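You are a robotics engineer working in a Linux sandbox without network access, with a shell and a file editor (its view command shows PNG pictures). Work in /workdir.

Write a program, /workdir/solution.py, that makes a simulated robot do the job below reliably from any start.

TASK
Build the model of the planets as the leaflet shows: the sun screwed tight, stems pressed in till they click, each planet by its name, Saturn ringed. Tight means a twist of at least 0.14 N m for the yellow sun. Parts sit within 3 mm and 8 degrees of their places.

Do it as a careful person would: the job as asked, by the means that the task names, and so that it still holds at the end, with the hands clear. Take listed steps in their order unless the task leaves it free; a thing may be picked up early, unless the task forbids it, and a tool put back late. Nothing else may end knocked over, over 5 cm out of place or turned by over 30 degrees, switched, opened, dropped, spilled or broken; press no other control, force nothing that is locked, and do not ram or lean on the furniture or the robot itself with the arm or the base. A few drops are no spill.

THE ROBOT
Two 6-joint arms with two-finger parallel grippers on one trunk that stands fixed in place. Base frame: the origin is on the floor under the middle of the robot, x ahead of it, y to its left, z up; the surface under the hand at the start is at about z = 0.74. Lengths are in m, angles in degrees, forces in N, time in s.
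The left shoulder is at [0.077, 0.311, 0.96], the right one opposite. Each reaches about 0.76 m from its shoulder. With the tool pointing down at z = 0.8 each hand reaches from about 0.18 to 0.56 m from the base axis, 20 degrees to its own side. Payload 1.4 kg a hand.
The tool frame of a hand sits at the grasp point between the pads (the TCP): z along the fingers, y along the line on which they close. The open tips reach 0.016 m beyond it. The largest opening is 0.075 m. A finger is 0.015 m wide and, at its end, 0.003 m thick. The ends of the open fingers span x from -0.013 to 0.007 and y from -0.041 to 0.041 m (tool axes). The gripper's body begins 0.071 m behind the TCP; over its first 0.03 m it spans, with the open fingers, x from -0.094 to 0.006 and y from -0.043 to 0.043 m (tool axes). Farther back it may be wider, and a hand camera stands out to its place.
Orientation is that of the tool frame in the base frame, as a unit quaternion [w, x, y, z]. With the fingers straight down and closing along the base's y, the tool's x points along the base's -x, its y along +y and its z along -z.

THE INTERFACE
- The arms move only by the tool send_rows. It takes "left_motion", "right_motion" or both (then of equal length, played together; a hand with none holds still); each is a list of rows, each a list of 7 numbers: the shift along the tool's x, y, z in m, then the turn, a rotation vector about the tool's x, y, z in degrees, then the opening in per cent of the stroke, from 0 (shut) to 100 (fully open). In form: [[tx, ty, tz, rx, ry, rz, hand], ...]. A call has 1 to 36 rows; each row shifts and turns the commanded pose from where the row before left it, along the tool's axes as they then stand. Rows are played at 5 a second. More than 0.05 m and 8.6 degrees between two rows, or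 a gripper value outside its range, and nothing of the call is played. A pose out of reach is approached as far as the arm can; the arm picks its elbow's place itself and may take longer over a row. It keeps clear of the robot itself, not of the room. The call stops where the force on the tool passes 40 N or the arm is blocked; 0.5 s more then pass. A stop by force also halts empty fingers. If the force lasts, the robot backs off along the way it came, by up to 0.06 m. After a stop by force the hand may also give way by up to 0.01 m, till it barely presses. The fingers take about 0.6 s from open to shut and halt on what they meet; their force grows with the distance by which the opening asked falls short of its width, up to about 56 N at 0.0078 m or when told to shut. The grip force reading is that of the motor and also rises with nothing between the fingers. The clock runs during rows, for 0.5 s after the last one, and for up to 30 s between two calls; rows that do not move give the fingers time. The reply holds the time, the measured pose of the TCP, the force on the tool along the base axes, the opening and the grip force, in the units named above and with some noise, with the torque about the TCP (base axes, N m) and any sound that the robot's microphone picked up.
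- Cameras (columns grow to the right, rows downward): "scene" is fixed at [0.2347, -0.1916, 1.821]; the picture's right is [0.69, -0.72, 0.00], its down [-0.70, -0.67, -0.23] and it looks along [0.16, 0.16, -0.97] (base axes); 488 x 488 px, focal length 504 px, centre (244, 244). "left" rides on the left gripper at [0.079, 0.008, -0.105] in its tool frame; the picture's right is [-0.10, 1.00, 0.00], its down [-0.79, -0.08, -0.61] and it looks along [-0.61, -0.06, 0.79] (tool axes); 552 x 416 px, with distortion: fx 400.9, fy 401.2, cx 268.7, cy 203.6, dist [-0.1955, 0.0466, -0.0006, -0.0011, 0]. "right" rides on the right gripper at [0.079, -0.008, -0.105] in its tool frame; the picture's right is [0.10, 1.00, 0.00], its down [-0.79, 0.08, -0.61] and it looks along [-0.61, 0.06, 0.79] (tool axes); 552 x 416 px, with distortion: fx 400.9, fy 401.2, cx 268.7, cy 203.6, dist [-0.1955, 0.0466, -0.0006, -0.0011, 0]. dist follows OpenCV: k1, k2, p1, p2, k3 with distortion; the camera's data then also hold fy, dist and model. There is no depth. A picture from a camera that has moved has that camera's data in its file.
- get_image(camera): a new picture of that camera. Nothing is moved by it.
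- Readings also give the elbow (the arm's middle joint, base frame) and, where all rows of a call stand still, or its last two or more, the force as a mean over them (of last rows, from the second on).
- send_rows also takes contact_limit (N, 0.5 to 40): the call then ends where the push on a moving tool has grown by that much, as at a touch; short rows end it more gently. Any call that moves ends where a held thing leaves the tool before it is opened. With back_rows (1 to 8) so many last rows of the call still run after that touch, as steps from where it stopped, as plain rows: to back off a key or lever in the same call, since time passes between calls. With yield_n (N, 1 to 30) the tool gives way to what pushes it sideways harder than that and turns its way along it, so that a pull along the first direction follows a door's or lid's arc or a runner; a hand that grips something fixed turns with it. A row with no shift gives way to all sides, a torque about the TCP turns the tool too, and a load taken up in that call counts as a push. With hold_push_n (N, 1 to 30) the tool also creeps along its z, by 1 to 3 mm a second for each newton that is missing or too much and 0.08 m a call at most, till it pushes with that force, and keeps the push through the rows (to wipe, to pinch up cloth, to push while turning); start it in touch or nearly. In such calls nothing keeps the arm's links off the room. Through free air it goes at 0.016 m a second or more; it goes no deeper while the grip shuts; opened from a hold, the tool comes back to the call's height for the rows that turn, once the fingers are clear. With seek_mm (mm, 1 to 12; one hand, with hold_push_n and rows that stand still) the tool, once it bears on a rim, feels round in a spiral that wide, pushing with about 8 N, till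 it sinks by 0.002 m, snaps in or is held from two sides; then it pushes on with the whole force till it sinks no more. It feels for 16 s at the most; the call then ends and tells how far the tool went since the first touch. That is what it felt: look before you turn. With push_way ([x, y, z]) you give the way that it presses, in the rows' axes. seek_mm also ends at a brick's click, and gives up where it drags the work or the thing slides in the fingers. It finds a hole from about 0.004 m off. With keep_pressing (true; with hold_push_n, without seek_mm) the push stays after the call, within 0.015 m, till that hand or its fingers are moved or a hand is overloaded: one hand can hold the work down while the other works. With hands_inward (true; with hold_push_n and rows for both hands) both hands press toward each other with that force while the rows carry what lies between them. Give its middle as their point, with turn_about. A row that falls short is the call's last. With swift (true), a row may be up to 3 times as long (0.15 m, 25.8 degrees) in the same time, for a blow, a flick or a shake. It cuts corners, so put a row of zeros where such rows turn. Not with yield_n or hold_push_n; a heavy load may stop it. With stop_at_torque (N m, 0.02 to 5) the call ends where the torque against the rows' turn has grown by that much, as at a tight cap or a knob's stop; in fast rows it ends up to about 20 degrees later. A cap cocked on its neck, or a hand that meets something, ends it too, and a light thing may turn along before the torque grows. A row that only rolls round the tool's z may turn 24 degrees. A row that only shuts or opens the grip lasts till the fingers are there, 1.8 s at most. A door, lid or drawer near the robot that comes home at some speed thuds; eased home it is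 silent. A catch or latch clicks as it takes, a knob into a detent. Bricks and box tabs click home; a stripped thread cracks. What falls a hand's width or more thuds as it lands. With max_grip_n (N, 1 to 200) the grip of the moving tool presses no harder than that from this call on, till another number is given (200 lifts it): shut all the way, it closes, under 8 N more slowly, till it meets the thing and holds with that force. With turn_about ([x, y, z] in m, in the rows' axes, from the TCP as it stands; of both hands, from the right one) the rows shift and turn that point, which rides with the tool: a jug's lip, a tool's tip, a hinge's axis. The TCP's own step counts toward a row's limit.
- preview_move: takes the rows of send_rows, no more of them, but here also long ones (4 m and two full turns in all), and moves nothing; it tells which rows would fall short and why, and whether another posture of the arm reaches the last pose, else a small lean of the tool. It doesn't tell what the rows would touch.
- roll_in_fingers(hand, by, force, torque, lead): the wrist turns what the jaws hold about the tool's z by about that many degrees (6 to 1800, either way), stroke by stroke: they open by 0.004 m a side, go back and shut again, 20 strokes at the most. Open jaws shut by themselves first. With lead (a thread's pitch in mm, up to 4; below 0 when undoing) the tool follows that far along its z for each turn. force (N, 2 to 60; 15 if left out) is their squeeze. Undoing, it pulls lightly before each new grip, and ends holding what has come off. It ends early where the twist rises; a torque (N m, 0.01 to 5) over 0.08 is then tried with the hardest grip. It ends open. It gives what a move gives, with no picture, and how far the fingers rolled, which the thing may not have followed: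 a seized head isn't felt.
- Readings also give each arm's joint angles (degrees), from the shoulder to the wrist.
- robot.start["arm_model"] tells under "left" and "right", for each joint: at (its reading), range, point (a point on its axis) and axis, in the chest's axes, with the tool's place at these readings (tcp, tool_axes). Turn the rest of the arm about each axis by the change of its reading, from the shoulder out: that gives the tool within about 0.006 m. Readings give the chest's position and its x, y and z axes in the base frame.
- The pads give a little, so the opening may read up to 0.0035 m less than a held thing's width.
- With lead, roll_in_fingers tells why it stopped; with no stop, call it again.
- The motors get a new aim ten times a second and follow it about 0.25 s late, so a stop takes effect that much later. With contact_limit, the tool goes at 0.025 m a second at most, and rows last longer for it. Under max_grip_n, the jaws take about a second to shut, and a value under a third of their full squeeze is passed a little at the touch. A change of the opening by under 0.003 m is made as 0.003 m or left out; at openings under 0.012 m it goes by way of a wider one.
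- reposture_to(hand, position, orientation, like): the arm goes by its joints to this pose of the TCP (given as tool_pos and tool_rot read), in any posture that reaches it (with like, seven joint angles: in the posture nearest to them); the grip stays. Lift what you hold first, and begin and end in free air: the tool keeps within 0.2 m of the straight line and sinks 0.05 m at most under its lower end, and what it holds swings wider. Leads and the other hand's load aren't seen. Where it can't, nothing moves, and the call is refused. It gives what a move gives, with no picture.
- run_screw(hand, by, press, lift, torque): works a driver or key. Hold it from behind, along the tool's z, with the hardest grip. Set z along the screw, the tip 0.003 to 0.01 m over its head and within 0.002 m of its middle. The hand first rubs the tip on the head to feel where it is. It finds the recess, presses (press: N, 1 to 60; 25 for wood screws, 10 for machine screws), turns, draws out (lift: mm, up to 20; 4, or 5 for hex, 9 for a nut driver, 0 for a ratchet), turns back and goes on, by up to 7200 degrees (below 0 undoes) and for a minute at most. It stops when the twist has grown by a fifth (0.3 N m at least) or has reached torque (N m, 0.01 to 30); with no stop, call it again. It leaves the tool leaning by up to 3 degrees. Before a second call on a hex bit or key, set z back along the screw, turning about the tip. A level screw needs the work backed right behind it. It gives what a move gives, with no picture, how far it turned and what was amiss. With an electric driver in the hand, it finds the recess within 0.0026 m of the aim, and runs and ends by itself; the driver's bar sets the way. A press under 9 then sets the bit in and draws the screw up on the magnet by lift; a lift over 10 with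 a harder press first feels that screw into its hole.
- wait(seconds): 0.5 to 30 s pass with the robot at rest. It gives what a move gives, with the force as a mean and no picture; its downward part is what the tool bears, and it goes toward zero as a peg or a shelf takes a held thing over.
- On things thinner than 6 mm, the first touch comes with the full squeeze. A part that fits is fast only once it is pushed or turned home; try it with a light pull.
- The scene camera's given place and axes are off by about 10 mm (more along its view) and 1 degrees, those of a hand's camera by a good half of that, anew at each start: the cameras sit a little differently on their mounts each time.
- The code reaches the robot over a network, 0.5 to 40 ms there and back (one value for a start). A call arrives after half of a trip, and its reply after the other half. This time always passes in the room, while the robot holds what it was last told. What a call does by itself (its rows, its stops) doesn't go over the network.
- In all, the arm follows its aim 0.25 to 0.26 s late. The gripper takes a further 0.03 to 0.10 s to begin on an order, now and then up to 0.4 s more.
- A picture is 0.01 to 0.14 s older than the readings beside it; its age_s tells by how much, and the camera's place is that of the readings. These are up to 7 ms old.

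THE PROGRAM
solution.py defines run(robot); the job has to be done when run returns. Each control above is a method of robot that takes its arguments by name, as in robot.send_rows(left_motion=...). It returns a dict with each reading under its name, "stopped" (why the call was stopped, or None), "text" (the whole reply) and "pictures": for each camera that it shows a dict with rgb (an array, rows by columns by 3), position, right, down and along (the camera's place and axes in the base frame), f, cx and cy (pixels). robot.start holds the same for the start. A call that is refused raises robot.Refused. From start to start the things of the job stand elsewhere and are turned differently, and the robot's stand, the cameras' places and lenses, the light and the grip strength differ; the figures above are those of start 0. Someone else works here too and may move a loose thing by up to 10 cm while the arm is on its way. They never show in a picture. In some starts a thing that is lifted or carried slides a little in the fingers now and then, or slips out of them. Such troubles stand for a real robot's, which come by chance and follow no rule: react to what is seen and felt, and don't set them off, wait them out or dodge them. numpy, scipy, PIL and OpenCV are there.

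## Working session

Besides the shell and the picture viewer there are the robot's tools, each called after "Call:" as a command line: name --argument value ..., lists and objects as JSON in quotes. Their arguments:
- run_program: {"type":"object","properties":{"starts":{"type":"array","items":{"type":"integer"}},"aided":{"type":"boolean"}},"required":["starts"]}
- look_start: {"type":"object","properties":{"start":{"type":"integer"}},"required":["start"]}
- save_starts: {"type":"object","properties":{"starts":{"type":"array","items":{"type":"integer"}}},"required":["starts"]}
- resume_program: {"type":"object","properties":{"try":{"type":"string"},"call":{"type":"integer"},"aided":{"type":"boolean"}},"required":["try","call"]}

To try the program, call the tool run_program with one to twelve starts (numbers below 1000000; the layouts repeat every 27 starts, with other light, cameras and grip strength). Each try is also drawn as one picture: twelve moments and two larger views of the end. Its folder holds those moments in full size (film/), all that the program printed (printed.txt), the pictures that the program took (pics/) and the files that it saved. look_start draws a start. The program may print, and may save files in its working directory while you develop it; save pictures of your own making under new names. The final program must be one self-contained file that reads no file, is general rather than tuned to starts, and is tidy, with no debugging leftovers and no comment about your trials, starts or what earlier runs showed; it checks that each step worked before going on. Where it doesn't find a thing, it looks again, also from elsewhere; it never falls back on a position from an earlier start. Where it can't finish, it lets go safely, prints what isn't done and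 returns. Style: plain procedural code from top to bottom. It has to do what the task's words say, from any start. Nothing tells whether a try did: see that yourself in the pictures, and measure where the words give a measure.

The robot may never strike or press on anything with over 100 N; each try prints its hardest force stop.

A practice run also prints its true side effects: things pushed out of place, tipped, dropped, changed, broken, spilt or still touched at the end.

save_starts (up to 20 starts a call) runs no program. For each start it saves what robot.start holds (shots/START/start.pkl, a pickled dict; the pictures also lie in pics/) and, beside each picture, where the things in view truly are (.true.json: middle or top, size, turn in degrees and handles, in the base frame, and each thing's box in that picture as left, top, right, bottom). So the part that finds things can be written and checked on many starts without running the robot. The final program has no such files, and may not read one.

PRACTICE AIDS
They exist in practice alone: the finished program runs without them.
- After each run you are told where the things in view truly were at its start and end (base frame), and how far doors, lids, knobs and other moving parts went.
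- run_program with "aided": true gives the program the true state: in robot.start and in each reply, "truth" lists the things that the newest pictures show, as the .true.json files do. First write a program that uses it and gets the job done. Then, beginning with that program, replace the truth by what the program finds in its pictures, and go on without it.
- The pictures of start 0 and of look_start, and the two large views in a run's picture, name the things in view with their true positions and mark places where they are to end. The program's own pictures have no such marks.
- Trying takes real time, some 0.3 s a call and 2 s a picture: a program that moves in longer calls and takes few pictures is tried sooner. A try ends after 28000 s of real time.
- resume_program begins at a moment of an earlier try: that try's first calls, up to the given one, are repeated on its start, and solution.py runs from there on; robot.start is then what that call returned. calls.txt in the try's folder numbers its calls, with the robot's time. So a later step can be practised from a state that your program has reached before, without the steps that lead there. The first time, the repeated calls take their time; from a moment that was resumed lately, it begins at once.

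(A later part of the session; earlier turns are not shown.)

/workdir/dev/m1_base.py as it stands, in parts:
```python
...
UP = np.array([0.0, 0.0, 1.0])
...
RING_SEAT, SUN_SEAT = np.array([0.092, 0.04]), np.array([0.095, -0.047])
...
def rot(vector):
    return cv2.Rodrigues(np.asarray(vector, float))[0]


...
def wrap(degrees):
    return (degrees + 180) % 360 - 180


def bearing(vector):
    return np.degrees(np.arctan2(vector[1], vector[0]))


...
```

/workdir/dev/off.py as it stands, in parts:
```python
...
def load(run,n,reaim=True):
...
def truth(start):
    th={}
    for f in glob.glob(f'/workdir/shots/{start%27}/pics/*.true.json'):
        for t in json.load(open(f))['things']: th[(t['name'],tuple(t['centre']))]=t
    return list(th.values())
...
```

```bash
cd /workdir/dev; cat m7_build.py m8_begin.py; cat harness.py xlib.py xlog.py xfull.py x18.py
```

```text
# ------------------------------------------------------------------- building

def next_part(kind):
    """A part of this kind that is yet to be built in."""
    parts = [part for state in ('racked', 'loose') for part in S.parts if (part.kind, part.state) == (kind, state)]
    return parts[0] if parts else search(kind)


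def fetch(kind, target, seat_height):
    """Take a part of this kind and carry it to a place over its seat on `target`; returns the hand."""
    part = next_part(kind)
    if kind in STEM_BODY and part.state == 'loose':
        stand_up(part)
        part = next_part(kind)
    hand, tool = plan_transfer(part, target.frame[:3, 3] + seat_height * UP, [target])
    use(hand)
    take(hand, part, tool, gaps_for(part), 20 if kind == 'ring' else 200)
    watch(hand)
    bring(hand, target, seat_height)
    return hand


def shows(view, part):
    """Whether this view shows the part in its place on the board."""
    if not see_board(view):
        return False
    probe = new_part(part.kind, part.frame, 0.03, 0.0015, 'placed')
    return track(view, probe) and norm((probe.frame - part.frame)[:3, 3]) < 0.003 and lean_of(probe.frame) < 7


def confirm(hand, name, views=()):
    """Check in these views, or else in close ones, that this part is in its place; forget it if it isn't."""
    part = S.placed[name]
    headings = radial(hand, middle_of(part)) + np.array([0, 50, -50, 95, -95])
    if not any(shows(view, part) for view in chain(views, close_views(hand, middle_of(part), headings))):
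        forget(S.placed.pop(name))
        raise Failed(f'{name} is not in its place')


def leave(hand, name, spot):
    """Let go of the held part at this spot of the board, lift the hand and check that the part stays."""
    S.placed[name] = pin(let_go(hand), spot)
    rise(hand, 0.035)
    confirm(hand, name, [look(hand)])


def set_stem(name, kind):
    target = pin(new_part('hole', np.eye(4)), hole(name))
    hand = fetch(kind, target, 0)
    insert(hand, target, 0, 0.003)
    if not press_home(hand):
        raise Failed(f'the stem for {name} did not click')
    leave(hand, name + ' stem', hole(name))


def set_planet(name):
    stem = S.placed[name + ' stem']
    seat = STEM_BODY[stem.kind] - SHAPES[name].bottom
    hand = fetch(name, stem, seat)
    insert(hand, stem, stem.shape.top, 0.003)
    seat_part(hand, stem, stem.shape.top, 0.0065, [(8, 0), (8, 2), (12, 0), (16, 0)])
    leave(hand, name, stem.spot + seat * UP)


def set_ring():
    saturn = S.placed['Saturn']
    hand = fetch('ring', saturn, 0.002)
    hover(hand, saturn, 0.008)
    steer(hand, saturn, 0.006)
    seat_part(hand, saturn, 0, -0.0015, [(2.5, 0), (3, 1.5), (4, 2)])
    leave(hand, 'ring', saturn.spot + 0.002 * UP)


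def set_sun():
    post = S.placed['post']
    hand = fetch('sun', post, SUN_LOOSE)
    insert(hand, post, post.shape.top, 0.0021)
    seat_part(hand, post, post.shape.top, 0.0028, [(5, 0), (5, 2)])
    leave(hand, 'loose sun', POST + SUN_LOOSE * UP)


# ----------------------------------------------------------- screwing the sun

def round_sun(hand, sun, roll):
    """The pose of the upright hand round the sun."""
    centre = sun.frame[:3, 3]
    return tool_pose(centre, radial(hand, centre) + roll, 0, (PAD_MIDDLE, 0, 0.004))


def roll_round(hand, sun, first, last, rest=0):
    """Roll the hand about the sun's axis; returns the torque against a clockwise turn."""
    rolls = np.linspace(first, last, 2 + int(abs(last - first) / 6.5))
    if not follow_on(hand, [read_pose(hand, round_sun(hand, sun, roll)) for roll in rolls], rest):
        raise Failed('the hand was stopped at the sun')
    return S.reply[hand + '_ft_torque'][2]


def measure_sun(hand, sun):
    """Bring the sun's height on its post up to date from a new view."""
    view = look(hand)
    probe = new_part('sun', sun.frame, 0.01, 0.003, 'placed')
    before = sun.frame[:3, 3]
    if see_board(view) and track(view, probe):
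        height = place(inverse(S.board), probe.frame[:3, 3])[2]
        pin(sun, POST + np.clip(height, SUN_TIGHT, SUN_LOOSE) * UP)
    if norm(sun.frame[:3, 3] - before) > 0.008:
        raise Failed('the sun is not where it was')


def take_sun(hand, sun, first, last, force):
    """Roll the open hand back from `first` to `last` and shut it on the sun, pressing a little."""
    roll_round(hand, sun, first, last, 1)
    measure_sun(hand, sun)
    settle(hand, round_sun(hand, sun, last), 0.001, 3)
    grip(hand, 0, force)
    if abs(gap_now(hand) - 2 * sun.shape.radius) > 0.005:
        raise Failed('the sun was missed')
    nudge(hand, -0.002 * UP)


def release_sun(hand):
    relax(hand)
    grip(hand, 0.072)


def turn_sun(hand, sun, first, last, step, limit):
    """Turn the held sun step by step till the torque passes the limit. Returns the last roll and the torques."""
    roll, torques = first, []
    while abs(last - roll) > 0.5 and max(torques, default=0) < limit:
        start, roll = roll, roll + np.clip(last - roll, -step, step)
        torques.append(roll_round(hand, sun, start, roll, 2 * (step < 5)))
    release_sun(hand)
    return roll, torques


def screw_sun():
    """Run the sun down in a grip that slips at its seat, then tighten it to twice the torque asked."""
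    fresh = 'loose sun' not in S.placed
    if fresh:
        set_sun()
    sun = S.placed['loose sun']
    hand = max(HANDS, key=lambda hand: min(joint_room(hand, round_sun(hand, sun, roll)) for roll in (-60, 0, 60)))
    use(hand)
    if not fresh:
        confirm(hand, 'loose sun')
    come_to(hand, sun, round_sun(hand, sun, 0), 0.072, (0.05, 0.02))
    pin(sun, sun.spot)
    roll, running = 0, [0.07] * 3
    for _ in range(22):
        take_sun(hand, sun, roll, 105, 8)
        free = np.median(running)
        roll, torques = turn_sun(hand, sun, 105, -105, 30, free + 0.12)
        running += torques
        if torques[-1] < free + 0.12:
            continue
        start = max(roll, -40)
        take_sun(hand, sun, roll, start, 25)
        if sun.spot[2] > SUN_TIGHT + 0.003:
            roll = turn_sun(hand, sun, start, 105, 210, np.inf)[0]
            continue
        roll, torques = turn_sun(hand, sun, start, start - 45, 1.2, free + 0.28)
        if torques[-1] >= free + 0.28:
            rise(hand, 0.05)
            S.placed['sun'] = pin(S.placed.pop('loose sun'), POST + SUN_TIGHT * UP)
            return
    raise Failed('the sun did not come tight')


# -------------------------------------------------------------------- the job

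def begin(robot):
    S.robot, S.reply, S.heard = robot, robot.start, ''
    S.command = {hand: reading(hand) for hand in HANDS}
    S.opening = {hand: STROKE for hand in HANDS}
    S.held = {hand: None for hand in HANDS}
    S.errors = {hand: np.zeros(len(ERROR_SPREAD)) for hand in HANDS}
    S.mount, S.cast = {}, {}
    for hand in HANDS:
        picture = robot.start['pictures'][hand]
        u, _, v = np.linalg.svd(np.array([picture['right'], picture['down'], picture['along']]).T)
        S.mount[hand] = inverse(reading(hand)) @ pose(u @ v, picture['position'])
    S.views, S.sightings, S.fingertips, S.epoch = [], [], {}, 0
    S.board, S.tray = flat_pose(0.46, 0.07, 0), None
    S.placed = {'post': pin(new_part('post', np.eye(4)), POST)}
    S.parts, S.last_seen, S.setbacks, S.hand = [], {}, 0, 'left'


def take_stock():
    """Find the board and the parts that are not built in, and map the table. The first time,
    the hands are calibrated on the way."""
    for part in [part for part in S.parts if part.state != 'placed']:
        forget(part)
    S.bare, S.low, S.tray = np.zeros(GRID.shape[:2], bool), np.zeros(GRID.shape[:2], bool), None
    views = {}
    for hand in ('right', 'left'):
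        S.opening[hand] = STROKE
        if hand in S.fingertips:
            use(hand)
            S.views.append(find_board(hand))
        else:
            calibrate(hand)
        views[hand] = list(survey(hand))
        S.views += views[hand]
        if hand == 'right':
            park(hand)
    S.parts = [pin(S.placed['post'], POST)] + [part for part in S.parts if part.kind != 'post']
    close = find_tray(views['left'])
    for kind in ['sun', 'ring', *ROWS, *HOLES]:
        for _ in range(still_needed(kind)):
            if kind in HOLES:
                adopt(views['right'], kind)
            elif kind in ROWS or not adopt(close, kind):
                adopt(close + views['left'], kind)
    for view in S.views + close:
        chart(view)
    S.views.clear()
    for kind in ['sun', 'ring', *ROWS, *HOLES]:
        for _ in range(still_needed(kind)):
            search(kind)


def set_aside(hand):
    """Put what the hand holds where it can be taken again: a stem in its rack, else on the table."""
    part = S.held[hand]
    if part.kind in STEM_BODY and lean_of(part.frame) < 20:
        try:
            return put_in_rack(hand, empty_rack_hole(hand, part.kind, tilt_of(tool_now(hand))))
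        except Failed:
            rise(hand, 0.04)
    put_down(hand, [0, 90, -90])


def free_hands():
    """Lift the hands clear, and empty them."""
    for hand in HANDS:
        relax(hand)
        if S.held[hand] is not None and gap_now(hand) < 0.003:
            let_go(hand)
        if S.held[hand] is None:
            grip(hand, max(S.opening[hand], gap_now(hand) + 0.012))
        rise(hand, 0.04 * (tool_now(hand)[2, 3] < 0.88))
        if S.held[hand] is not None:
            set_aside(hand)


def persist(step, *arguments):
    """Do a step; after a setback, look at everything anew and try again."""
    for attempt in range(5):
        try:
            if attempt:
                free_hands()
                if step is not take_stock:
                    take_stock()
                if step not in (take_stock, bring_board_near):
                    bring_board_near()
            return step(*arguments)
        except (Failed, S.robot.Refused) as setback:
            S.setbacks += 1
            print('Setback:', setback)
    raise Failed('a step failed five times')


def steps():
    """The leaflet's steps in their order: what each one places, and how."""
    yield 'sun', screw_sun
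    for kind, names in ROWS.items():
        for name in names:
            yield name + ' stem', set_stem, name, kind
    for name in ROWS['long']:
        yield name, set_planet, name
    yield 'ring', set_ring
    for name in ROWS['short']:
        yield name, set_planet, name


def inspect():
    """Look the model over once more; parts that are not in their places are forgotten."""
    hand = 'right'
    use(hand)
    S.opening[hand] = STROKE
    views = list(views_of(hand, S.board[:3, 3], [(0, 15, 0.3), (45, 15, 0.28), (-45, 15, 0.28)]))
    for name in ('ring', *HOLES):
        if name in S.placed:
            confirm(hand, name, views)


def run(robot):
    begin(robot)
    try:
        persist(take_stock)
        persist(bring_board_near)
        for _ in range(3):
            for name, *step in steps():
                if name not in S.placed:
                    persist(*step)
            persist(inspect)
            if all(name in S.placed for name, *_ in steps()):
                break
    except Failed as trouble:
        print('Giving up:', trouble)
    try:
        free_hands()
        for hand in HANDS:
            park(hand)
    except (Failed, robot.Refused) as trouble:
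        print('The hands could not be cleared:', trouble)
    missing = [name for name, *_ in steps() if name not in S.placed]
    print('Not done: ' + ', '.join(missing) if missing else 'The model is built.')
import pickle as _pk, time as _tm
np.set_printoptions(precision=4, suppress=True, linewidth=200)
_look = look
_N = [0]
def look(hand):
    import sys
    v = _look(hand); _N[0] += 1; v.n = _N[0]
    f = sys._getframe(1); who = []
    while f and len(who) < 3 and f.f_code.co_name != 'run': who.append(f.f_code.co_name); f = f.f_back
    v.who = '<'.join(who)
    d = {k: x for k, x in vars(v).items() if k not in ('rgb', 'bright', 'blue', 'root', 'grain', 'tints')}
    d['rgb8'] = _RAW[0]; d['board'] = S.board; d['t'] = S.reply['t']; d['truth'] = _RAW[1]; d['call'] = _CALLS[0]
    d['extra'] = {k: getattr(S, k) for k in ('parts', 'held', 'placed', 'tray', 'cast', 'errors', 'mount') if hasattr(S, k)}
    _pk.dump(d, open(f'v{v.n:03d}.pkl', 'wb'))
    return v
_RAW = [None, None]; _CALLS = [0]
class _Rob:
    def __init__(s, r): s.r = r; s.start = r.start; s.Refused = r.Refused
    def __getattr__(s, k):
        f = getattr(s.r, k)
        def g(**a):
            o = f(**a); _CALLS[0] += 1
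            if k == 'get_image': _RAW[0] = o['pictures'][a['camera']]['rgb']
            _RAW[1] = o.get('truth', _RAW[1])
            return o
        return g
def checkpoint(name):
    d = {k: x for k, x in vars(S).items() if k not in ('robot',)}
    d['views'] = []; d['sightings'] = []; d['fingertips'] = {}; d['reply'] = {k: x for k, x in S.reply.items() if k != 'pictures'}; d['heard'] = ''
    _pk.dump((d, _CALLS[0], _N[0]), open(f'ck_{name}.pkl', 'wb')); print('checkpoint', name, 'call', _CALLS[0], 't', S.reply['t'])
def restore(robot, path):
    d, c, n = _pk.load(open(path, 'rb')); vars(S).update(d); S.robot = robot; _CALLS[0] = c; _N[0] = n

def _mm(v): return str((np.asarray(v) * 1e3).round(1)).replace('  ', ' ')
def _log(*a): print(f"[{S.reply['t']:.0f} c{_CALLS[0]}]", *a)
_track = track
def track(view, part):
    import sys
    f0 = part.frame; r = _track(view, part)
    if sys._getframe(1).f_code.co_name not in ('spot', 'racked_stem', 'hole_is_empty', '<listcomp>'):
        d = view.tool[:3, :3].T @ (part.frame[:3, 3] - f0[:3, 3])
        _log(f"v{view.n} {part.kind}/{part.state} {'ok' if r else 'FAIL'} q{part.quality:.2f} s{part.in_sight:.2f} at{_mm(part.frame[:3, 3])} d{_mm(d)} lean{lean_of(part.frame):.1f} intool{_mm(place(inverse(view.tool), part.frame[:3, 3]))}")
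    return r
_send = send
def send(hand, rows, **o):
    r = _send(hand, rows, **o)
    if not r or set(o) - {'contact_limit'} or 'ound' in S.reply['text'][-300:]:
        R = S.reply; t = R['text']
        _log(hand[0], {k: v for k, v in o.items() if k != 'push_way'}, 'stop:', R['stopped'], 'F', R[hand + '_ft_force'], 'gap', R[hand + '_finger_gap'], 'tool', _mm(tool_now(hand)[:3, 3]), f"tilt{tilt_of(tool_now(hand)):.1f}", 'cmd-read', _mm(S.command[hand][:3, 3] - reading(hand)[:3, 3]), [k + ':' + str(v) for k, v in R.items() if k not in ('text', 'pictures', 't', 'stopped', 'truth') and not k.startswith(('left', 'right', 'chest'))])
    return r
_travel = travel
def travel(hand, tool, *a):
    import sys
    _travel(hand, tool, *a)
    if sys._getframe(1).f_code.co_name not in ('views_of', 'park'): _log('travel', hand[0], _mm(tool[:3, 3]), f"head{heading_of(tool):.0f} tilt{tilt_of(tool):.0f} room{joint_room(hand, reading(hand)):.0f}")
def inventory():
    _log('board', _mm(S.board[:3, 3]), round(bearing(S.board[:3, 0]), 1), 'parts', ' '.join(f"{p.kind}{(middle_of(p) * 1e3).round().astype(int)}" for p in S.parts))
_watch = watch
def watch(hand):
    p = carry(hand); f0 = p.frame; Q = []
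    global refit
    _r = refit
    def refit(v, q, d):
        f = _r(v, q, d); Q.append(f"{q.quality:.2f}{'' if f else '!'}"); return f
    try: v = _watch(hand)
    finally: refit = _r
    _log(f"v{v.n} {p.kind}/held q{'/'.join(Q)} s{p.in_sight:.2f} d{_mm(v.tool[:3, :3].T @ (p.frame[:3, 3] - f0[:3, 3]))} lean{lean_of(p.frame):.1f} intool{_mm(place(inverse(v.tool), p.frame[:3, 3]))} gap{gap_now(hand)}")
    return v
def fixup():
    S.parts=[p for p in S.parts if not (p.kind in STEM_BODY and p.state=='racked') and p.kind!='post']
    S.placed['post']=pin(new_part('post',np.eye(4)),POST); S.parts.append(S.placed['post'])
    S.tray=flat_pose(.55,.3593,-2.185,RACK_TOP)
    for k,i in [('long',0),('long',1),('long',2),('long',3),('short',1),('short',2),('short',3)]:
        p=new_part(k,rack_hole(k,i),0.02,0.002,'racked'); p.slot=k,i; S.parts.append(p)
def take1(part,seat,without,force):
    hand,tool=plan_transfer(part,seat,without)
    use(hand)
    ok=come_to(hand,part,tool,gaps_for(part)[1],(0.05,0.02)); _log('come',ok)
    ok=ok and close_on(hand,part,force); _log('close',ok,gap_now(hand))
    rise(hand,0.04); watch(hand)
    return hand
def st(tag,hand,target,h):
    p=carry(hand); R=S.reply; tip=place(p.frame,p.shape.bottom*UP)
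    _log(tag,'off',_mm(tip-target.frame[:3,3]-(h+p.shape.bottom)*UP),f'lean{lean_of(p.frame):.1f}','F',R[hand+'_ft_force'],'T',R[hand+'_ft_torque'],'lead',(posture(hand,S.command[hand])[0]-posture(hand,reading(hand))[0]).round(1),R['stopped'] or '',[l for l in R['text'].split('\n') if not l.startswith(('left','right','chest','t:'))])
def servo(hand,target,h,height,n=5,tol=0.0006):
    for k in range(n):
        locate(watch(hand),target); p=carry(hand)
        miss=target.frame[:3,3]+(h+height+p.shape.bottom)*UP-place(p.frame,p.shape.bottom*UP)
        st('servo',hand,target,h)
        if norm(miss[:2])<tol and abs(miss[2])<0.001: return
        settle(hand,shifted(tool_now(hand),miss),0.0004)
def ramp(hand,target,h,forces,base=None):
    base=S.command[hand] if base is None else base; p=carry(hand); tip=place(p.frame,p.shape.bottom*UP)-tool_now(hand)[:3,3]
    for f in forces:
        follow(hand,[pushing(hand,base,-f*UP,base[:3,3]+tip)],0.003); st(f'push{f}',hand,target,h)
    return base
_nudge=nudge
def nudge(h,shift,*a,**o):
    r=_nudge(h,shift,*a,**o)
    if S.held[h] is not None and hasattr(S,'tgt'): _log('  nudge',_mm(shift),'off',_mm(-miss_of(h,*S.tgt)),'F',S.reply[h+'_ft_force'])
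    return r
_insert=insert
def insert(hand,target,rim,depth):
    S.tgt=target,rim; t0=S.reply['t']; _insert(hand,target,rim,depth); _log('IN',S.held[hand].kind,round(S.reply['t']-t0))
_push=push
def push(h,b,f,sway=0):
    r=_push(h,b,f,sway); st(f'push{f}/{sway}',h,S.tgt[0],S.tgt[1]-S.held[h].shape.bottom); return r
_has_sunk=has_sunk
def has_sunk(h,t,r,d,o):
    x=_has_sunk(h,t,r,d,o); _log('sunk?',x,_mm(-miss_of(h,t,r)),'est',_mm(middle_of(carry(h))),'true',_true(carry(h))); return x
def _true(p):
    c=[t for t in (_RAW[1] or []) if isinstance(t,dict) and 'centre' in t]
    t=min(c,key=lambda t:norm(np.array(t['centre'])-middle_of(p)),default=None)
    return t and (t['name'],t['centre'],t['tilt'])
_persist=persist
def persist(step,*a):
    t0=S.reply['t']; r=_persist(step,*a); n=step.__name__+''.join('_'+x for x in a[:1])
    _log('DONE',n,round(S.reply['t']-t0),'s, wall',round(_tm.time()-_T0)); checkpoint(n); return r
_T0=_tm.time()
_take_stock=take_stock
def take_stock():
    _take_stock(); inventory()
_turn_sun=turn_sun
def turn_sun(hand,sun,*a):
    r=_turn_sun(hand,sun,*a); _log('turn',a[:3],round(r[0]),np.round(r[1],2),'h',round(sun.spot[2]*1e3,1),'yaw',round(bearing(S.board[:3,0]),1)); return r
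_seat_part=seat_part
def seat_part(h,t,r,d,p):
    S.tgt=t,r
    try: _seat_part(h,t,r,d,p)
    finally: _log('SEAT',S.held[h].kind,_mm(-miss_of(h,t,r)),_true(carry(h)))
_shows=shows
def shows(v,p):
    r=_shows(v,p); _log('shows',p.kind,v.n,r); return r
_Failed=Failed
class Failed(_Failed):
    def __init__(s,m):
        import traceback
        super().__init__(m); _log('FAILED',m,'<'.join(f.name for f in traceback.extract_stack()[-2:-7:-1]))
_run=run
def run(robot): _run(_Rob(robot))
def go_on(robot,path,fix=None):
    global begin,persist
    def begin(r):
        restore(r,path); S.fingertips={h:None for h in HANDS}
        if fix: fix()
    p=persist
    def persist(step,*a):
        if step.__name__ not in ('take_stock','bring_board_near'): return p(step,*a)
    _run(_Rob(robot))
def oldkeys():
    S.setbacks=0; S.last_seen={}
    for n in HOLES:
        if n in S.placed and S.placed[n].kind in STEM_BODY: S.placed[n+' stem']=S.placed.pop(n)
    for p in S.parts:
        if p.state=='placed' and p.kind in BALLS: S.placed[p.kind]=p


_take=take
def take(hand,part,tool,gaps,force):
    _take(hand,part,tool,gaps,force); _log('TOOK',part.kind,hand,f'tilt{tilt_of(tool):.0f} room{joint_room(hand,tool):.0f}')
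def run(robot): go_on(robot,'/workdir/runs/038_start3/ck_set_stem_Jupiter.pkl')
```

```bash
cd /workdir; ls runs | tail -8; cat dev/lg.sh; cat dev/ov.py; for s in 41 47 59 60; do echo == $s; grep -E "FAILED|DONE|Setback|Giving|Not done" runs/040_start$s/printed.txt | grep -v Setback | cut -c1-170; done
```

```text
036_start3
037_start3
038_start3
039_start3
040_start41
040_start47
040_start59
040_start60
#!/bin/bash
# lg.sh run t0 t1 [width]: log lines between two sim times
awk -v a=$2 -v b=$3 '{ if (match($0,/^\[[0-9]+/)) t=substr($0,2,RLENGTH-1)+0; if (t>=a && t<=b) print }' /workdir/runs/$1/printed.txt | grep -v -E 'nudge|^checkpoint' | sed -e "s/{'max_grip_n': \([0-9]*\)} stop: None/grip\1/" -e 's/ \[\]$//' -e "s/\['hardest press.*//" -e 's/ lead \[.*//' | cut -c1-${4:-170}
# ov.py cols zoom run:n ... : views with the believed parts drawn in (as pickled with the view)
exec(open('/workdir/dev/off.py').read())
cols,z=int(sys.argv[1]),float(sys.argv[2]); ims=[]
for a in sys.argv[3:]:
    if ':' in a: run,a=a.split(':')
    d=pickle.load(open(f'/workdir/runs/{run}/v{int(a):03d}.pkl','rb')); vars(S).update(d['extra']); S.board=d['board']
    v=load(run,int(a),False); im=canvas(v,z)
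    for p in getattr(S,'parts',[]):
        if p.state=='held': continue
        eye=place(inverse(p.frame),v.camera[:3,3])
        if place(inverse(v.camera),p.frame[:3,3])[2]>0.03: dots(im,v,place(p.frame,contours(p.shape,eye,16)[0]),z=z)
    pts=place(S.board,board_lines(np.zeros(3))[0][::3]); dots(im,v,pts[place(inverse(v.camera),pts)[:,2]>0.05],(0,255,0),z=z)
    im=im[::-1,::-1].copy(); cv2.putText(im,f"{run[4:]} {a} {d['hand'][0]} {d['who'][:30]}",(3,14),0,0.45,(0,0,255),1); ims.append(im)
sheet(ims,cols,flip=False)
== 41
[160 c86] DONE take_stock 160 s, wall 169
[233 c144] FAILED the post part is not where it was come_to<drag_post<bring_board_near<persist<persist
[460 c285] DONE bring_board_near 300 s, wall 462
[509 c332] FAILED the sun part is not where it was come_to<screw_sun<persist<persist<run
[930 c585] DONE screw_sun 470 s, wall 955
[947 c598] FAILED the long part was missed take<take<fetch<set_stem<persist
[1123 c702] DONE set_stem_Venus 193 s, wall 1168
[1171 c748] DONE set_stem_Mars 48 s, wall 1226
[1221 c794] FAILED the stem for Saturn did not click set_stem<persist<persist<run<run
[1466 c1027] FAILED the long part did not go into its place insert<insert<put_in_rack<set_aside<free_hands
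[1656 c1143] DONE set_stem_Saturn 485 s, wall 1842
[1776 c1209] FAILED the place for the long part is not in sight hover<insert<insert<put_in_rack<stand_up
[1784 c1216] FAILED the place for the long part is not in sight hover<insert<insert<put_in_rack<set_aside
[2017 c1336] FAILED the long part is not where it was come_to<take<take<lay_out<take_lying
[2183 c1422] FAILED the long part was missed take<take<take_lying<stand_up<fetch
[2467 c1587] FAILED the place for the long part is not in sight hover<insert<insert<put_in_rack<stand_up
[2475 c1594] FAILED the place for the long part is not in sight hover<insert<insert<put_in_rack<set_aside
[2726 c1725] FAILED the place for the long part is not in sight hover<insert<insert<put_in_rack<stand_up
[2726 c1725] FAILED a step failed five times persist<persist<run<run<<module>
Giving up: a step failed five times
[2733 c1732] FAILED the place for the long part is not in sight hover<insert<insert<put_in_rack<set_aside
Not done: Neptune stem, Mercury stem, Earth stem, Jupiter stem, Uranus stem, Venus, Mars, Saturn, Neptune, ring, Mercury, Earth, Jupiter, Uranus
== 47
[181 c106] DONE take_stock 181 s, wall 184
[258 c143] FAILED the post part is not where it was come_to<drag_post<bring_board_near<persist<persist
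[344 c197] DONE bring_board_near 162 s, wall 339
[721 c439] DONE screw_sun 378 s, wall 731
[728 c442] FAILED the long part is not where it was come_to<take<take<fetch<set_stem
[883 c522] FAILED the sun part is not where it was come_to<drag_post<bring_board_near<persist<persist
[1214 c765] DONE set_stem_Venus 492 s, wall 1237
[1260 c808] DONE set_stem_Mars 46 s, wall 1298
[1311 c857] DONE set_stem_Saturn 51 s, wall 1367
[1358 c900] DONE set_stem_Neptune 47 s, wall 1426
[1402 c941] DONE set_stem_Mercury 44 s, wall 1487
[1451 c988] DONE set_stem_Earth 49 s, wall 1547
[1502 c1037] DONE set_stem_Jupiter 51 s, wall 1611
[1548 c1067] FAILED the short part was missed take<take<lay_out<take_lying<stand_up
[1807 c1227] FAILED the sun part is not where it was come_to<drag_post<bring_board_near<persist<persist
[2328 c1627] FAILED the short part did not go into its place insert<insert<put_in_rack<stand_up<fetch
[2335 c1633] FAILED the place for the short part is not in sight hover<insert<insert<put_in_rack<set_aside
[2667 c1836] DONE set_stem_Uranus 1165 s, wall 2888
[2714 c1877] DONE set_planet_Venus 48 s, wall 2946
[2767 c1934] DONE set_planet_Mars 53 s, wall 3018
[2812 c1974] DONE set_planet_Saturn 45 s, wall 3073
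[2890 c2029] FAILED Neptune is not in its place confirm<leave<set_planet<persist<persist
[3059 c2133] FAILED the Neptune part was not found search<take_stock<take_stock<persist<persist
[3226 c2239] FAILED the Neptune part was not found search<take_stock<take_stock<persist<persist
[3408 c2347] FAILED the Neptune part was not found search<take_stock<take_stock<persist<persist
[3574 c2451] FAILED the Neptune part was not found search<take_stock<take_stock<persist<persist
[3574 c2451] FAILED a step failed five times persist<persist<run<run<<module>
Giving up: a step failed five times
Not done: Neptune, ring, Mercury, Earth, Jupiter, Uranus
== 59
[158 c83] DONE take_stock 158 s, wall 165
[248 c150] DONE bring_board_near 89 s, wall 249
[586 c379] DONE screw_sun 338 s, wall 609
[626 c419] DONE set_stem_Venus 41 s, wall 660
[699 c481] DONE set_stem_Mars 72 s, wall 758
[743 c525] DONE set_stem_Saturn 44 s, wall 810
[821 c589] DONE set_stem_Neptune 78 s, wall 910
[890 c648] DONE set_stem_Mercury 69 s, wall 1005
[946 c697] DONE set_stem_Earth 55 s, wall 1080
[992 c741] DONE set_stem_Jupiter 47 s, wall 1139
[1046 c761] FAILED the short part is not where it was come_to<take<take<lay_out<take_lying
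[1225 c859] FAILED the short part was missed take<take<lay_out<take_lying<stand_up
[1401 c951] FAILED the short part was missed take<take<lay_out<take_lying<stand_up
[1573 c1040] FAILED the short part was missed take<take<lay_out<take_lying<stand_up
[1738 c1118] FAILED the short part is not where it was come_to<take<take<lay_out<take_lying
[1738 c1118] FAILED a step failed five times persist<persist<run<run<<module>
Giving up: a step failed five times
Not done: Uranus stem, Venus, Mars, Saturn, Neptune, ring, Mercury, Earth, Jupiter, Uranus
== 60
[158 c85] DONE take_stock 158 s, wall 164
[249 c161] DONE bring_board_near 91 s, wall 249
[584 c387] DONE screw_sun 336 s, wall 605
[590 c390] FAILED the long part is not where it was come_to<take<take<fetch<set_stem
[735 c490] DONE set_stem_Venus 151 s, wall 767
[780 c535] DONE set_stem_Mars 45 s, wall 819
[827 c581] DONE set_stem_Saturn 48 s, wall 879
[875 c627] DONE set_stem_Neptune 48 s, wall 937
[924 c678] FAILED the stem for Mercury did not click set_stem<persist<persist<run<run
[1127 c809] DONE set_stem_Mercury 252 s, wall 1243
[1172 c852] DONE set_stem_Earth 45 s, wall 1298
[1214 c891] DONE set_stem_Jupiter 42 s, wall 1350
[1264 c940] DONE set_stem_Uranus 50 s, wall 1408
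[1308 c976] DONE set_planet_Venus 45 s, wall 1461
[1362 c1025] DONE set_planet_Mars 54 s, wall 1548
[1413 c1071] DONE set_planet_Saturn 51 s, wall 1613
[1461 c1116] DONE set_planet_Neptune 48 s, wall 1689
[1509 c1158] DONE set_ring 48 s, wall 1763
[1557 c1201] DONE set_planet_Mercury 48 s, wall 1836
[1606 c1248] DONE set_planet_Earth 48 s, wall 1903
[1612 c1251] FAILED the Jupiter part is not where it was come_to<take<take<fetch<set_planet
[1718 c1318] FAILED the tray of the stems was not found find_tray<take_stock<take_stock<persist<persist
[1830 c1386] FAILED the tray of the stems was not found find_tray<take_stock<take_stock<persist<persist
[1943 c1454] FAILED the tray of the stems was not found find_tray<take_stock<take_stock<persist<persist
[2058 c1522] FAILED the tray of the stems was not found find_tray<take_stock<take_stock<persist<persist
[2058 c1522] FAILED a step failed five times persist<persist<run<run<<module>
Giving up: a step failed five times
Not done: Jupiter, Uranus
```

```bash
cd /workdir; dev/lg.sh 040_start59 992 1225 200; cat dev/off.py; ls runs/040_start59 | grep -v '^v' | head -40
```

```text
[992 c741] v170 short/placed ok q0.79 s1.00 at[324.3 59.2 762.9] d[ 0.4 -0.2 -0.5] lean0.5 intool[12.6 -2.9 59.4]
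[992 c741] shows short 170 True
[992 c741] DONE set_stem_Jupiter 47 s, wall 1139
[999 c743] travel l [425. 387.1 790.6] head-32 tilt0 room44
[1006 c745] travel l [425.3 385.7 790.6] head58 tilt0 room44
[1010 c747] travel l [424.9 386.3 790.6] head13 tilt0 room43
[1015 c749] travel l [424.2 354.2 787.7] head64 tilt0 room47
[1019 c751] travel l [424.7 354.1 787.7] head94 tilt0 room36
[1023 c753] travel l [425.2 354.2 787.7] head124 tilt0 room5
[1035 c756] travel l [424.6 356.1 787.7] head-86 tilt0 room34
[1039 c758] travel l [424.1 355.9 787.7] head-56 tilt0 room48
[1039 c759] v174 short/loose ok q0.65 s1.00 at[408.5 348.2 751.8] d[ 5.7 -1.4 1.8] lean90.4 intool[12.9 10.2 38.3]
[1039 c759] v175 short/loose ok q0.55 s1.00 at[409. 349.1 753.1] d[-0.8 -0.5 -1.3] lean91.6 intool[ 3.5 14.4 37.5]
[1039 c759] v176 short/loose FAIL q0.42 s1.00 at[409. 349.1 753.1] d[0. 0. 0.] lean91.6 intool[-4.1 17.8 36.8]
[1039 c759] v177 short/loose ok q0.53 s1.00 at[409.1 352. 755.1] d[ 2.9 0.4 -2. ] lean91.0 intool[ -3.1 -14.1 35.8]
[1039 c759] v178 short/loose ok q0.63 s1.00 at[408.4 351.9 755.9] d[ 0.2 -0.6 -0.8] lean91.3 intool[ 7.9 -14.2 31.8]
[1039 c759] v174 short/loose ok q0.52 s1.00 at[436.8 348.7 757.7] d[ 8. -0.8 -2.9] lean91.5 intool[ 0.2 -15.1 32.5]
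[1039 c759] v175 short/loose FAIL q0.47 s1.00 at[436.8 348.7 757.7] d[0. 0. 0.] lean91.5 intool[ 5.9 -13.4 33.1]
[1039 c759] v176 short/loose FAIL q0.29 s1.00 at[436.8 348.7 757.7] d[0. 0. 0.] lean91.5 intool[11.8 -5. 32.2]
[1039 c759] v177 short/loose FAIL q0.00 s1.00 at[436.8 348.7 757.7] d[0. 0. 0.] lean91.5 intool[-8.7 13.3 33.3]
[1039 c759] v178 short/loose FAIL q0.25 s1.00 at[436.8 348.7 757.7] d[0. 0. 0.] lean91.5 intool[-10.6  7.5 30.2]
[1046 c760] travel l [420.4 352.5 817.9] head3 tilt0 room40
[1046 c761] v179 short/loose FAIL q0.42 s1.00 at[408.4 351.9 755.9] d[0. 0. 0.] lean91.3 intool[10.5 0.8 63.7]
[1046 c761] FAILED the short part is not where it was come_to<take<take<lay_out<take_lying
Setback: the short part is not where it was
[1048 c763] l grip200 F [-0.1, 0.7, -0.9] gap 0.0338 tool [415.1 350.3 817.7] tilt-0.3 cmd-read [3.7 1.3 2. ]
[1051 c766] r grip200 F [0.6, 0.3, -0.1] gap 0.0751 tool [ 271.3 -460.7 948.7] tilt4.5 cmd-read [0. 0.1 0. ]
[1155 c820] board [337.9 115.6 760.3] -59.1 parts post[270 229 760] long[348 186 790] long[377 139 790] long[412  79 790] long[449  17 791] short[264 162 775] short[290 117 775] short[324  61 776] sun
[1165 c823] travel l [424.3 388.1 790.6] head-32 tilt0 room45
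[1171 c825] travel l [424.6 386.7 790.6] head58 tilt0 room45
[1176 c827] travel l [424.2 387.3 790.6] head13 tilt0 room42
[1181 c829] travel l [423.9 353.1 787. ] head65 tilt0 room47
[1186 c833] travel l [424.5 353. 787. ] head95 tilt0 room34
[1191 c836] travel l [424.9 353.2 787. ] head125 tilt0 room4
[1204 c840] travel l [424.3 355. 787. ] head-85 tilt0 room35
[1208 c843] travel l [423.8 354.9 787. ] head-55 tilt0 room48
[1208 c844] v207 short/loose FAIL q0.49 s1.00 at[409.4 352.8 753.3] d[0. 0. 0.] lean89.3 intool[ 9.7 13.8 31.8]
[1208 c844] v208 short/loose ok q0.62 s1.00 at[408.9 348.7 752.8] d[4. 0.9 0.5] lean92.7 intool[ 1.8 15.2 34.9]
[1208 c844] v209 short/loose FAIL q0.38 s1.00 at[408.9 348.7 752.8] d[0. 0. 0.] lean92.7 intool[-5.4 12.2 31.5]
[1208 c844] v210 short/loose ok q0.72 s1.00 at[408.9 351.1 752.8] d[2.4 0.2 0. ] lean91.2 intool[ -2.6 -12.3 31.1]
[1208 c844] v211 short/loose ok q0.69 s1.00 at[408.7 351.8 755.3] d[ 0.6 0.3 -2.5] lean91.4 intool[ 5.6 -13.  28.3]
[1208 c844] v207 short/loose ok q0.58 s1.00 at[437.2 348.1 757.4] d[ 7.5 -1.1 -3.7] lean89.1 intool[ 2.3 -13.3 27.7]
[1208 c844] v208 short/loose ok q0.51 s1.00 at[438.1 346.5 759.1] d[ 1.7 -0.8 -1.8] lean87.6 intool[ 6.5 -13.7 28.6]
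[1208 c844] v209 short/loose FAIL q0.46 s1.00 at[438.1 346.5 759.1] d[0. 0. 0.] lean87.6 intool[ 13. -10.5 24.9]
[1208 c844] v210 short/loose FAIL q0.00 s1.00 at[438.1 346.5 759.1] d[0. 0. 0.] lean87.6 intool[-9.7 16.4 24.4]
[1208 c844] v211 short/loose FAIL q0.00 s1.00 at[438.1 346.5 759.1] d[0. 0. 0.] lean87.6 intool[-15.5  8.1 24.5]
[1214 c845] travel l [420.7 352.3 819.8] head2 tilt0 room39
[1214 c846] v212 short/loose ok q0.60 s1.00 at[402. 350.2 771.7] d[ 6.6 -1.2 -16.4] lean90.1 intool[19.2 1.4 51.4]
[1216 c848] v213 short/loose FAIL q0.47 s1.00 at[402. 350.2 771.7] d[0. 0. 0.] lean90.1 intool[11.1 -0.6 34.1]
[1220 c853] l grip200 F [2.6, 0.3, 0.1] gap 0.017 tool [413.9 351. 785.1] tilt0.0 cmd-read [ 1.3 -2.2 4.2]
[1224 c858] l grip20 F [1.2, 0.2, -0.3] gap 0.0 tool [414.2 350.9 788.1] tilt-0.0 cmd-read [ 3.4 -1.7 5.3]
[1225 c859] FAILED the short part was missed take<take<lay_out<take_lying<stand_up
Setback: the short part was missed
# offline helper: exec all modules, load views
import glob,pickle,json,os,sys,time
for f in sorted(glob.glob('/workdir/dev/m[1-9]*.py')): exec(compile(open(f).read(),f,'exec'))
np.set_printoptions(precision=4,suppress=True,linewidth=200)
class _Fake:
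    def get_image(s,camera): return {'pictures':{camera:s.p}}
def load_ck(run,name='cal'):
    d,c,n=pickle.load(open(f'/workdir/runs/{run}/ck_{name}.pkl','rb')); vars(S).update(d)
def load(run,n,reaim=True):
    d=pickle.load(open(f'/workdir/runs/{run}/v{n:03d}.pkl','rb'))
    S.robot=_Fake(); S.robot.p=dict(rgb=d['rgb8'],f=d['focal'][0],fy=d['focal'][1],cx=d['centre'][0]+.5,cy=d['centre'][1]+.5,dist=d['dist'])
    h=d['hand']; old=getattr(S,'reply',None)
    v=rotvec(d['read'][:3,:3]) if np.trace(d['read'][:3,:3])>-0.99 else cv2.Rodrigues(d['read'][:3,:3])[0].ravel(); a=norm(v)
    S.reply={h+'_tool_rot':[np.cos(a/2),*(np.sin(a/2)*v/a)],h+'_tool_pos':d['read'][:3,3],h+'_finger_gap':d['gap']}
    view=look(h); view.read=d['read']
    if reaim: aim(view)
    else: view.tool,view.camera=d['tool'],d['camera']
    view.d=d; view.n=n
    return view
def count(run): return len(glob.glob(f'/workdir/runs/{run}/v*.pkl'))
def canvas(view,z=2): return cv2.resize(view.d['rgb8'][...,::-1].copy(),None,fx=z,fy=z,interpolation=cv2.INTER_CUBIC)
def dots(im,view,pts,col=(0,0,255),z=2,r=1):
    for p in project(view,np.asarray(pts).reshape(-1,3)): cv2.circle(im,tuple(int(v) for v in ((p+.5)*z-.5)*16),r*12,col,-1,cv2.LINE_AA,4)
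def sheet(ims,cols,path='/workdir/tmp/a.png',flip=True):
    ims=[i[::-1,::-1] if flip else i for i in ims]
    while len(ims)%cols: ims.append(np.zeros_like(ims[0]))
    cv2.imwrite(path,np.vstack([np.hstack(ims[i:i+cols]) for i in range(0,len(ims),cols)]))
def truth(start):
    th={}
    for f in glob.glob(f'/workdir/shots/{start%27}/pics/*.true.json'):
        for t in json.load(open(f))['things']: th[(t['name'],tuple(t['centre']))]=t
    return list(th.values())
RUNS=['009_start3','009_start14','010_start5','010_start16','010_start20','010_start26','010_start13']

def load_old(run):
    "checkpoints made with the older gauge: lift by 4 mm; returns all views"
    load_ck(run)
    for h in HANDS: S.errors[h][8]+=0.004
    S.board=flattened(S.board); S.cast={}; S.parts=[]; S.tray=None
    S.bare,S.low=np.zeros(GRID.shape[:2],bool),np.zeros(GRID.shape[:2],bool)
    vs=[load(run,n) for n in range(1,count(run)+1)]
    for h in HANDS: learn_cast(h,[v for v in vs if v.hand==h][1:9])
    return vs
def showmap(H):
    im=cv2.applyColorMap(np.uint8(np.clip((H-0.738)/0.06,0,1)**.6*255),cv2.COLORMAP_TURBO); return im[::-1,::-1].copy()
calls.txt
ck_bring_board_near.pkl
ck_screw_sun.pkl
ck_set_stem_Earth.pkl
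ck_set_stem_Jupiter.pkl
ck_set_stem_Mars.pkl
ck_set_stem_Mercury.pkl
ck_set_stem_Neptune.pkl
ck_set_stem_Saturn.pkl
ck_set_stem_Venus.pkl
ck_take_stock.pkl
film
film.png
pics
printed.txt
solution.py
```

```bash
cd /workdir; python3 dev/ov.py 3 1 040_start59:174 175 176 177 178 179; python3 - <<'E'
exec(open('/workdir/dev/off.py').read())
d=pickle.load(open('/workdir/runs/040_start59/v179.pkl','rb'))
for t in d['truth'] or []: print(t)
E
```

```text
{'name': 'planet board', 'centre': [0.346, 0.111, 0.77], 'size': [0.34, 0.16, 0.061], 'yaw': -60.0, 'tilt': 0, 'foot_top_z': [0.74, 0.801]}
{'name': 'grey planet', 'centre': [0.505, -0.2, 0.754], 'size': [0.019, 0.019, 0.017], 'yaw': -90.0, 'tilt': 0, 'foot_top_z': [0.745, 0.762]}
{'name': 'cream planet', 'centre': [0.44, -0.12, 0.757], 'size': [0.025, 0.025, 0.023], 'yaw': -90.0, 'tilt': 0, 'foot_top_z': [0.745, 0.768]}
{'name': 'blue planet', 'centre': [0.573, -0.2, 0.757], 'size': [0.026, 0.026, 0.024], 'yaw': -90.0, 'tilt': 0, 'foot_top_z': [0.745, 0.769]}
{'name': 'red planet', 'centre': [0.505, -0.12, 0.755], 'size': [0.021, 0.021, 0.019], 'yaw': -90.0, 'tilt': 0, 'foot_top_z': [0.745, 0.764]}
{'name': 'orange planet', 'centre': [0.645, -0.12, 0.766], 'size': [0.044, 0.044, 0.043], 'yaw': -90.0, 'tilt': 0, 'foot_top_z': [0.745, 0.788]}
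{'name': 'planet ring', 'centre': [0.632, 0.46, 0.755], 'size': [0.058, 0.058, 0.004], 'yaw': -90.0, 'tilt': 0, 'foot_top_z': [0.753, 0.757]}
{'name': 'beige planet', 'centre': [0.645, -0.2, 0.762], 'size': [0.042, 0.042, 0.035], 'yaw': -90.0, 'tilt': 0, 'foot_top_z': [0.745, 0.78]}
{'name': 'teal planet', 'centre': [0.44, -0.2, 0.76], 'size': [0.031, 0.031, 0.03], 'yaw': -90.0, 'tilt': 0, 'foot_top_z': [0.745, 0.775]}
{'name': 'purple planet', 'centre': [0.573, -0.12, 0.759], 'size': [0.03, 0.03, 0.029], 'yaw': -90.0, 'tilt': 0, 'foot_top_z': [0.745, 0.774]}
{'name': 'short silver stem', 'centre': [0.435, 0.346, 0.751], 'size': [0.012, 0.012, 0.048], 'yaw': 94.0, 'tilt': 90, 'foot_top_z': [0.744, 0.758]}
{'name': 'long gold stem', 'centre': [0.358, 0.181, 0.79], 'size': [0.012, 0.012, 0.078], 'yaw': -137.0, 'tilt': 0, 'foot_top_z': [0.751, 0.829]}
{'name': 'short silver stem', 'centre': [0.273, 0.158, 0.775], 'size': [0.012, 0.012, 0.048], 'yaw': -157.0, 'tilt': 0, 'foot_top_z': [0.751, 0.799]}
{'name': 'long gold stem', 'centre': [0.385, 0.133, 0.79], 'size': [0.012, 0.012, 0.078], 'yaw': -131.0, 'tilt': 0, 'foot_top_z': [0.751, 0.829]}
{'name': 'short silver stem', 'centre': [0.299, 0.113, 0.775], 'size': [0.012, 0.012, 0.048], 'yaw': -140.0, 'tilt': 0, 'foot_top_z': [0.751, 0.799]}
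{'name': 'long gold stem', 'centre': [0.42, 0.073, 0.79], 'size': [0.012, 0.012, 0.078], 'yaw': -138.0, 'tilt': 0, 'foot_top_z': [0.751, 0.829]}
```

View /workdir/tmp/a.png

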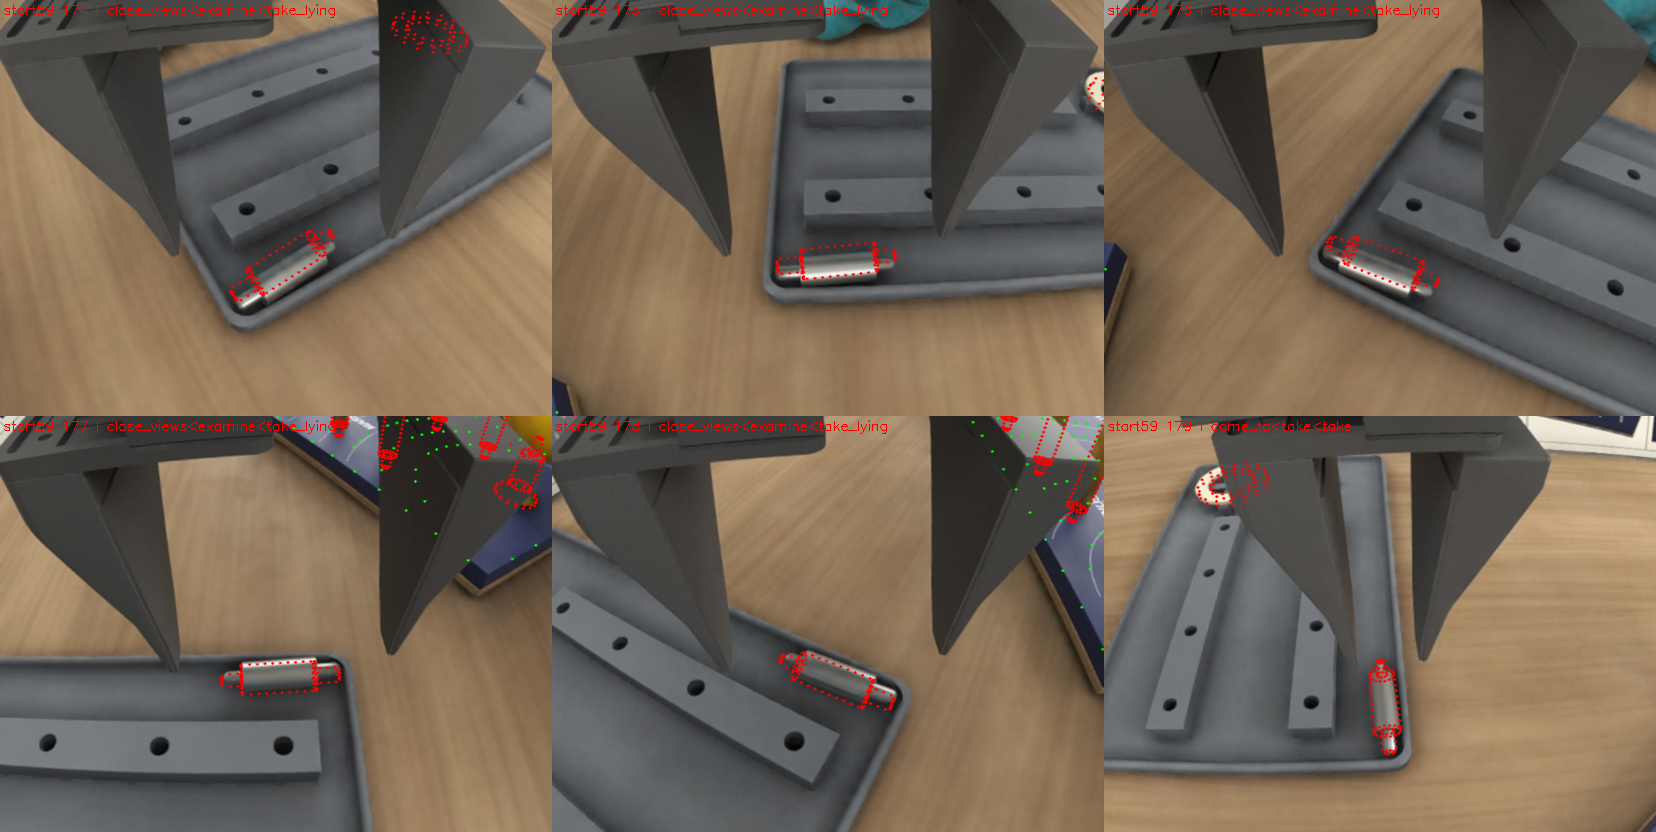

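```bash
cd /workdir; nproc; free -g | head -2; python3 - <<'E'
exec(open('/workdir/dev/off.py').read())
for s in range(27):
    T=truth(s)
    st=[t for t in T if 'stem' in t['name']]
    up=[t for t in st if t['tilt']<20]; ly=[t for t in st if t['tilt']>=20]
    L=sorted([np.array(t['centre']) for t in up if 'long' in t['name']],key=lambda c:c[0])
    sun=[np.array(t['centre']) for t in T if 'sun' in t['name']]; ring=[np.array(t['centre']) for t in T if 'ring' in t['name']]
    b=[t for t in T if 'board' in t['name']][0]
    d=ring[0]-sun[0]; yaw=bearing(d)-bearing(RING_SEAT-SUN_SEAT)
    if len(L)>=3: yaw=bearing(L[-1]-L[0])
    R=rot(np.radians(yaw)*UP); o=ring[0]-R@np.r_[RING_SEAT,0]
    print(s,'tray',(o[:2]*1e3).round(),round(yaw),'board',b['centre'][:2],b['yaw'],'up',len(up),[(t['name'][:5],(R.T@(np.array(t['centre'])-o)*1e3).round()[:2].tolist(),t['centre'][2],round(wrap(t['yaw']-90-yaw)),t['tilt']) for t in ly])
print(sorted({t['name'] for s in range(27) for t in truth(s)}))
E
```

```text
2
               total        used        free      shared  buff/cache   available
Mem:               3           0           3           0           0           3Traceback (most recent call last):
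  File "<stdin>", line 9, in <module>
IndexError: list index out of range
```

```bash
cd /workdir; ls shots; ls shots/0 shots/0/pics; python3 - <<'E'
exec(open('/workdir/dev/off.py').read())
for s in range(27):
    print(s,sorted({t['name'] for t in truth(s)}) if s<2 else len(truth(s)))
E
```

```text
0
1
10
11
12
13
14
15
16
17
18
19
2
20
21
22
23
24
25
26
27
28
29
3
30
31
32
33
34
35
36
37
38
39
4
5
6
7
8
9
shots/0:
pics
start.pkl

shots/0/pics:
000_left.json
000_left.png
000_left.true.json
000_right.json
000_right.png
000_right.true.json
000_scene.json
000_scene.png
000_scene.true.json
0 ['beige planet', 'blue planet', 'cream planet', 'grey planet', 'long gold stem', 'orange planet', 'planet board', 'planet ring', 'purple planet', 'red planet', 'short silver stem', 'teal planet']
1 ['beige planet', 'blue planet', 'cream planet', 'grey planet', 'long gold stem', 'orange planet', 'planet board', 'planet ring', 'purple planet', 'red planet', 'short silver stem', 'teal planet']
2 16
3 16
4 16
5 16
6 16
7 16
8 16
9 16
10 16
11 16
12 16
13 16
14 16
15 16
16 16
17 16
18 16
19 16
20 16
21 16
22 16
23 16
24 16
25 16
26 16
```

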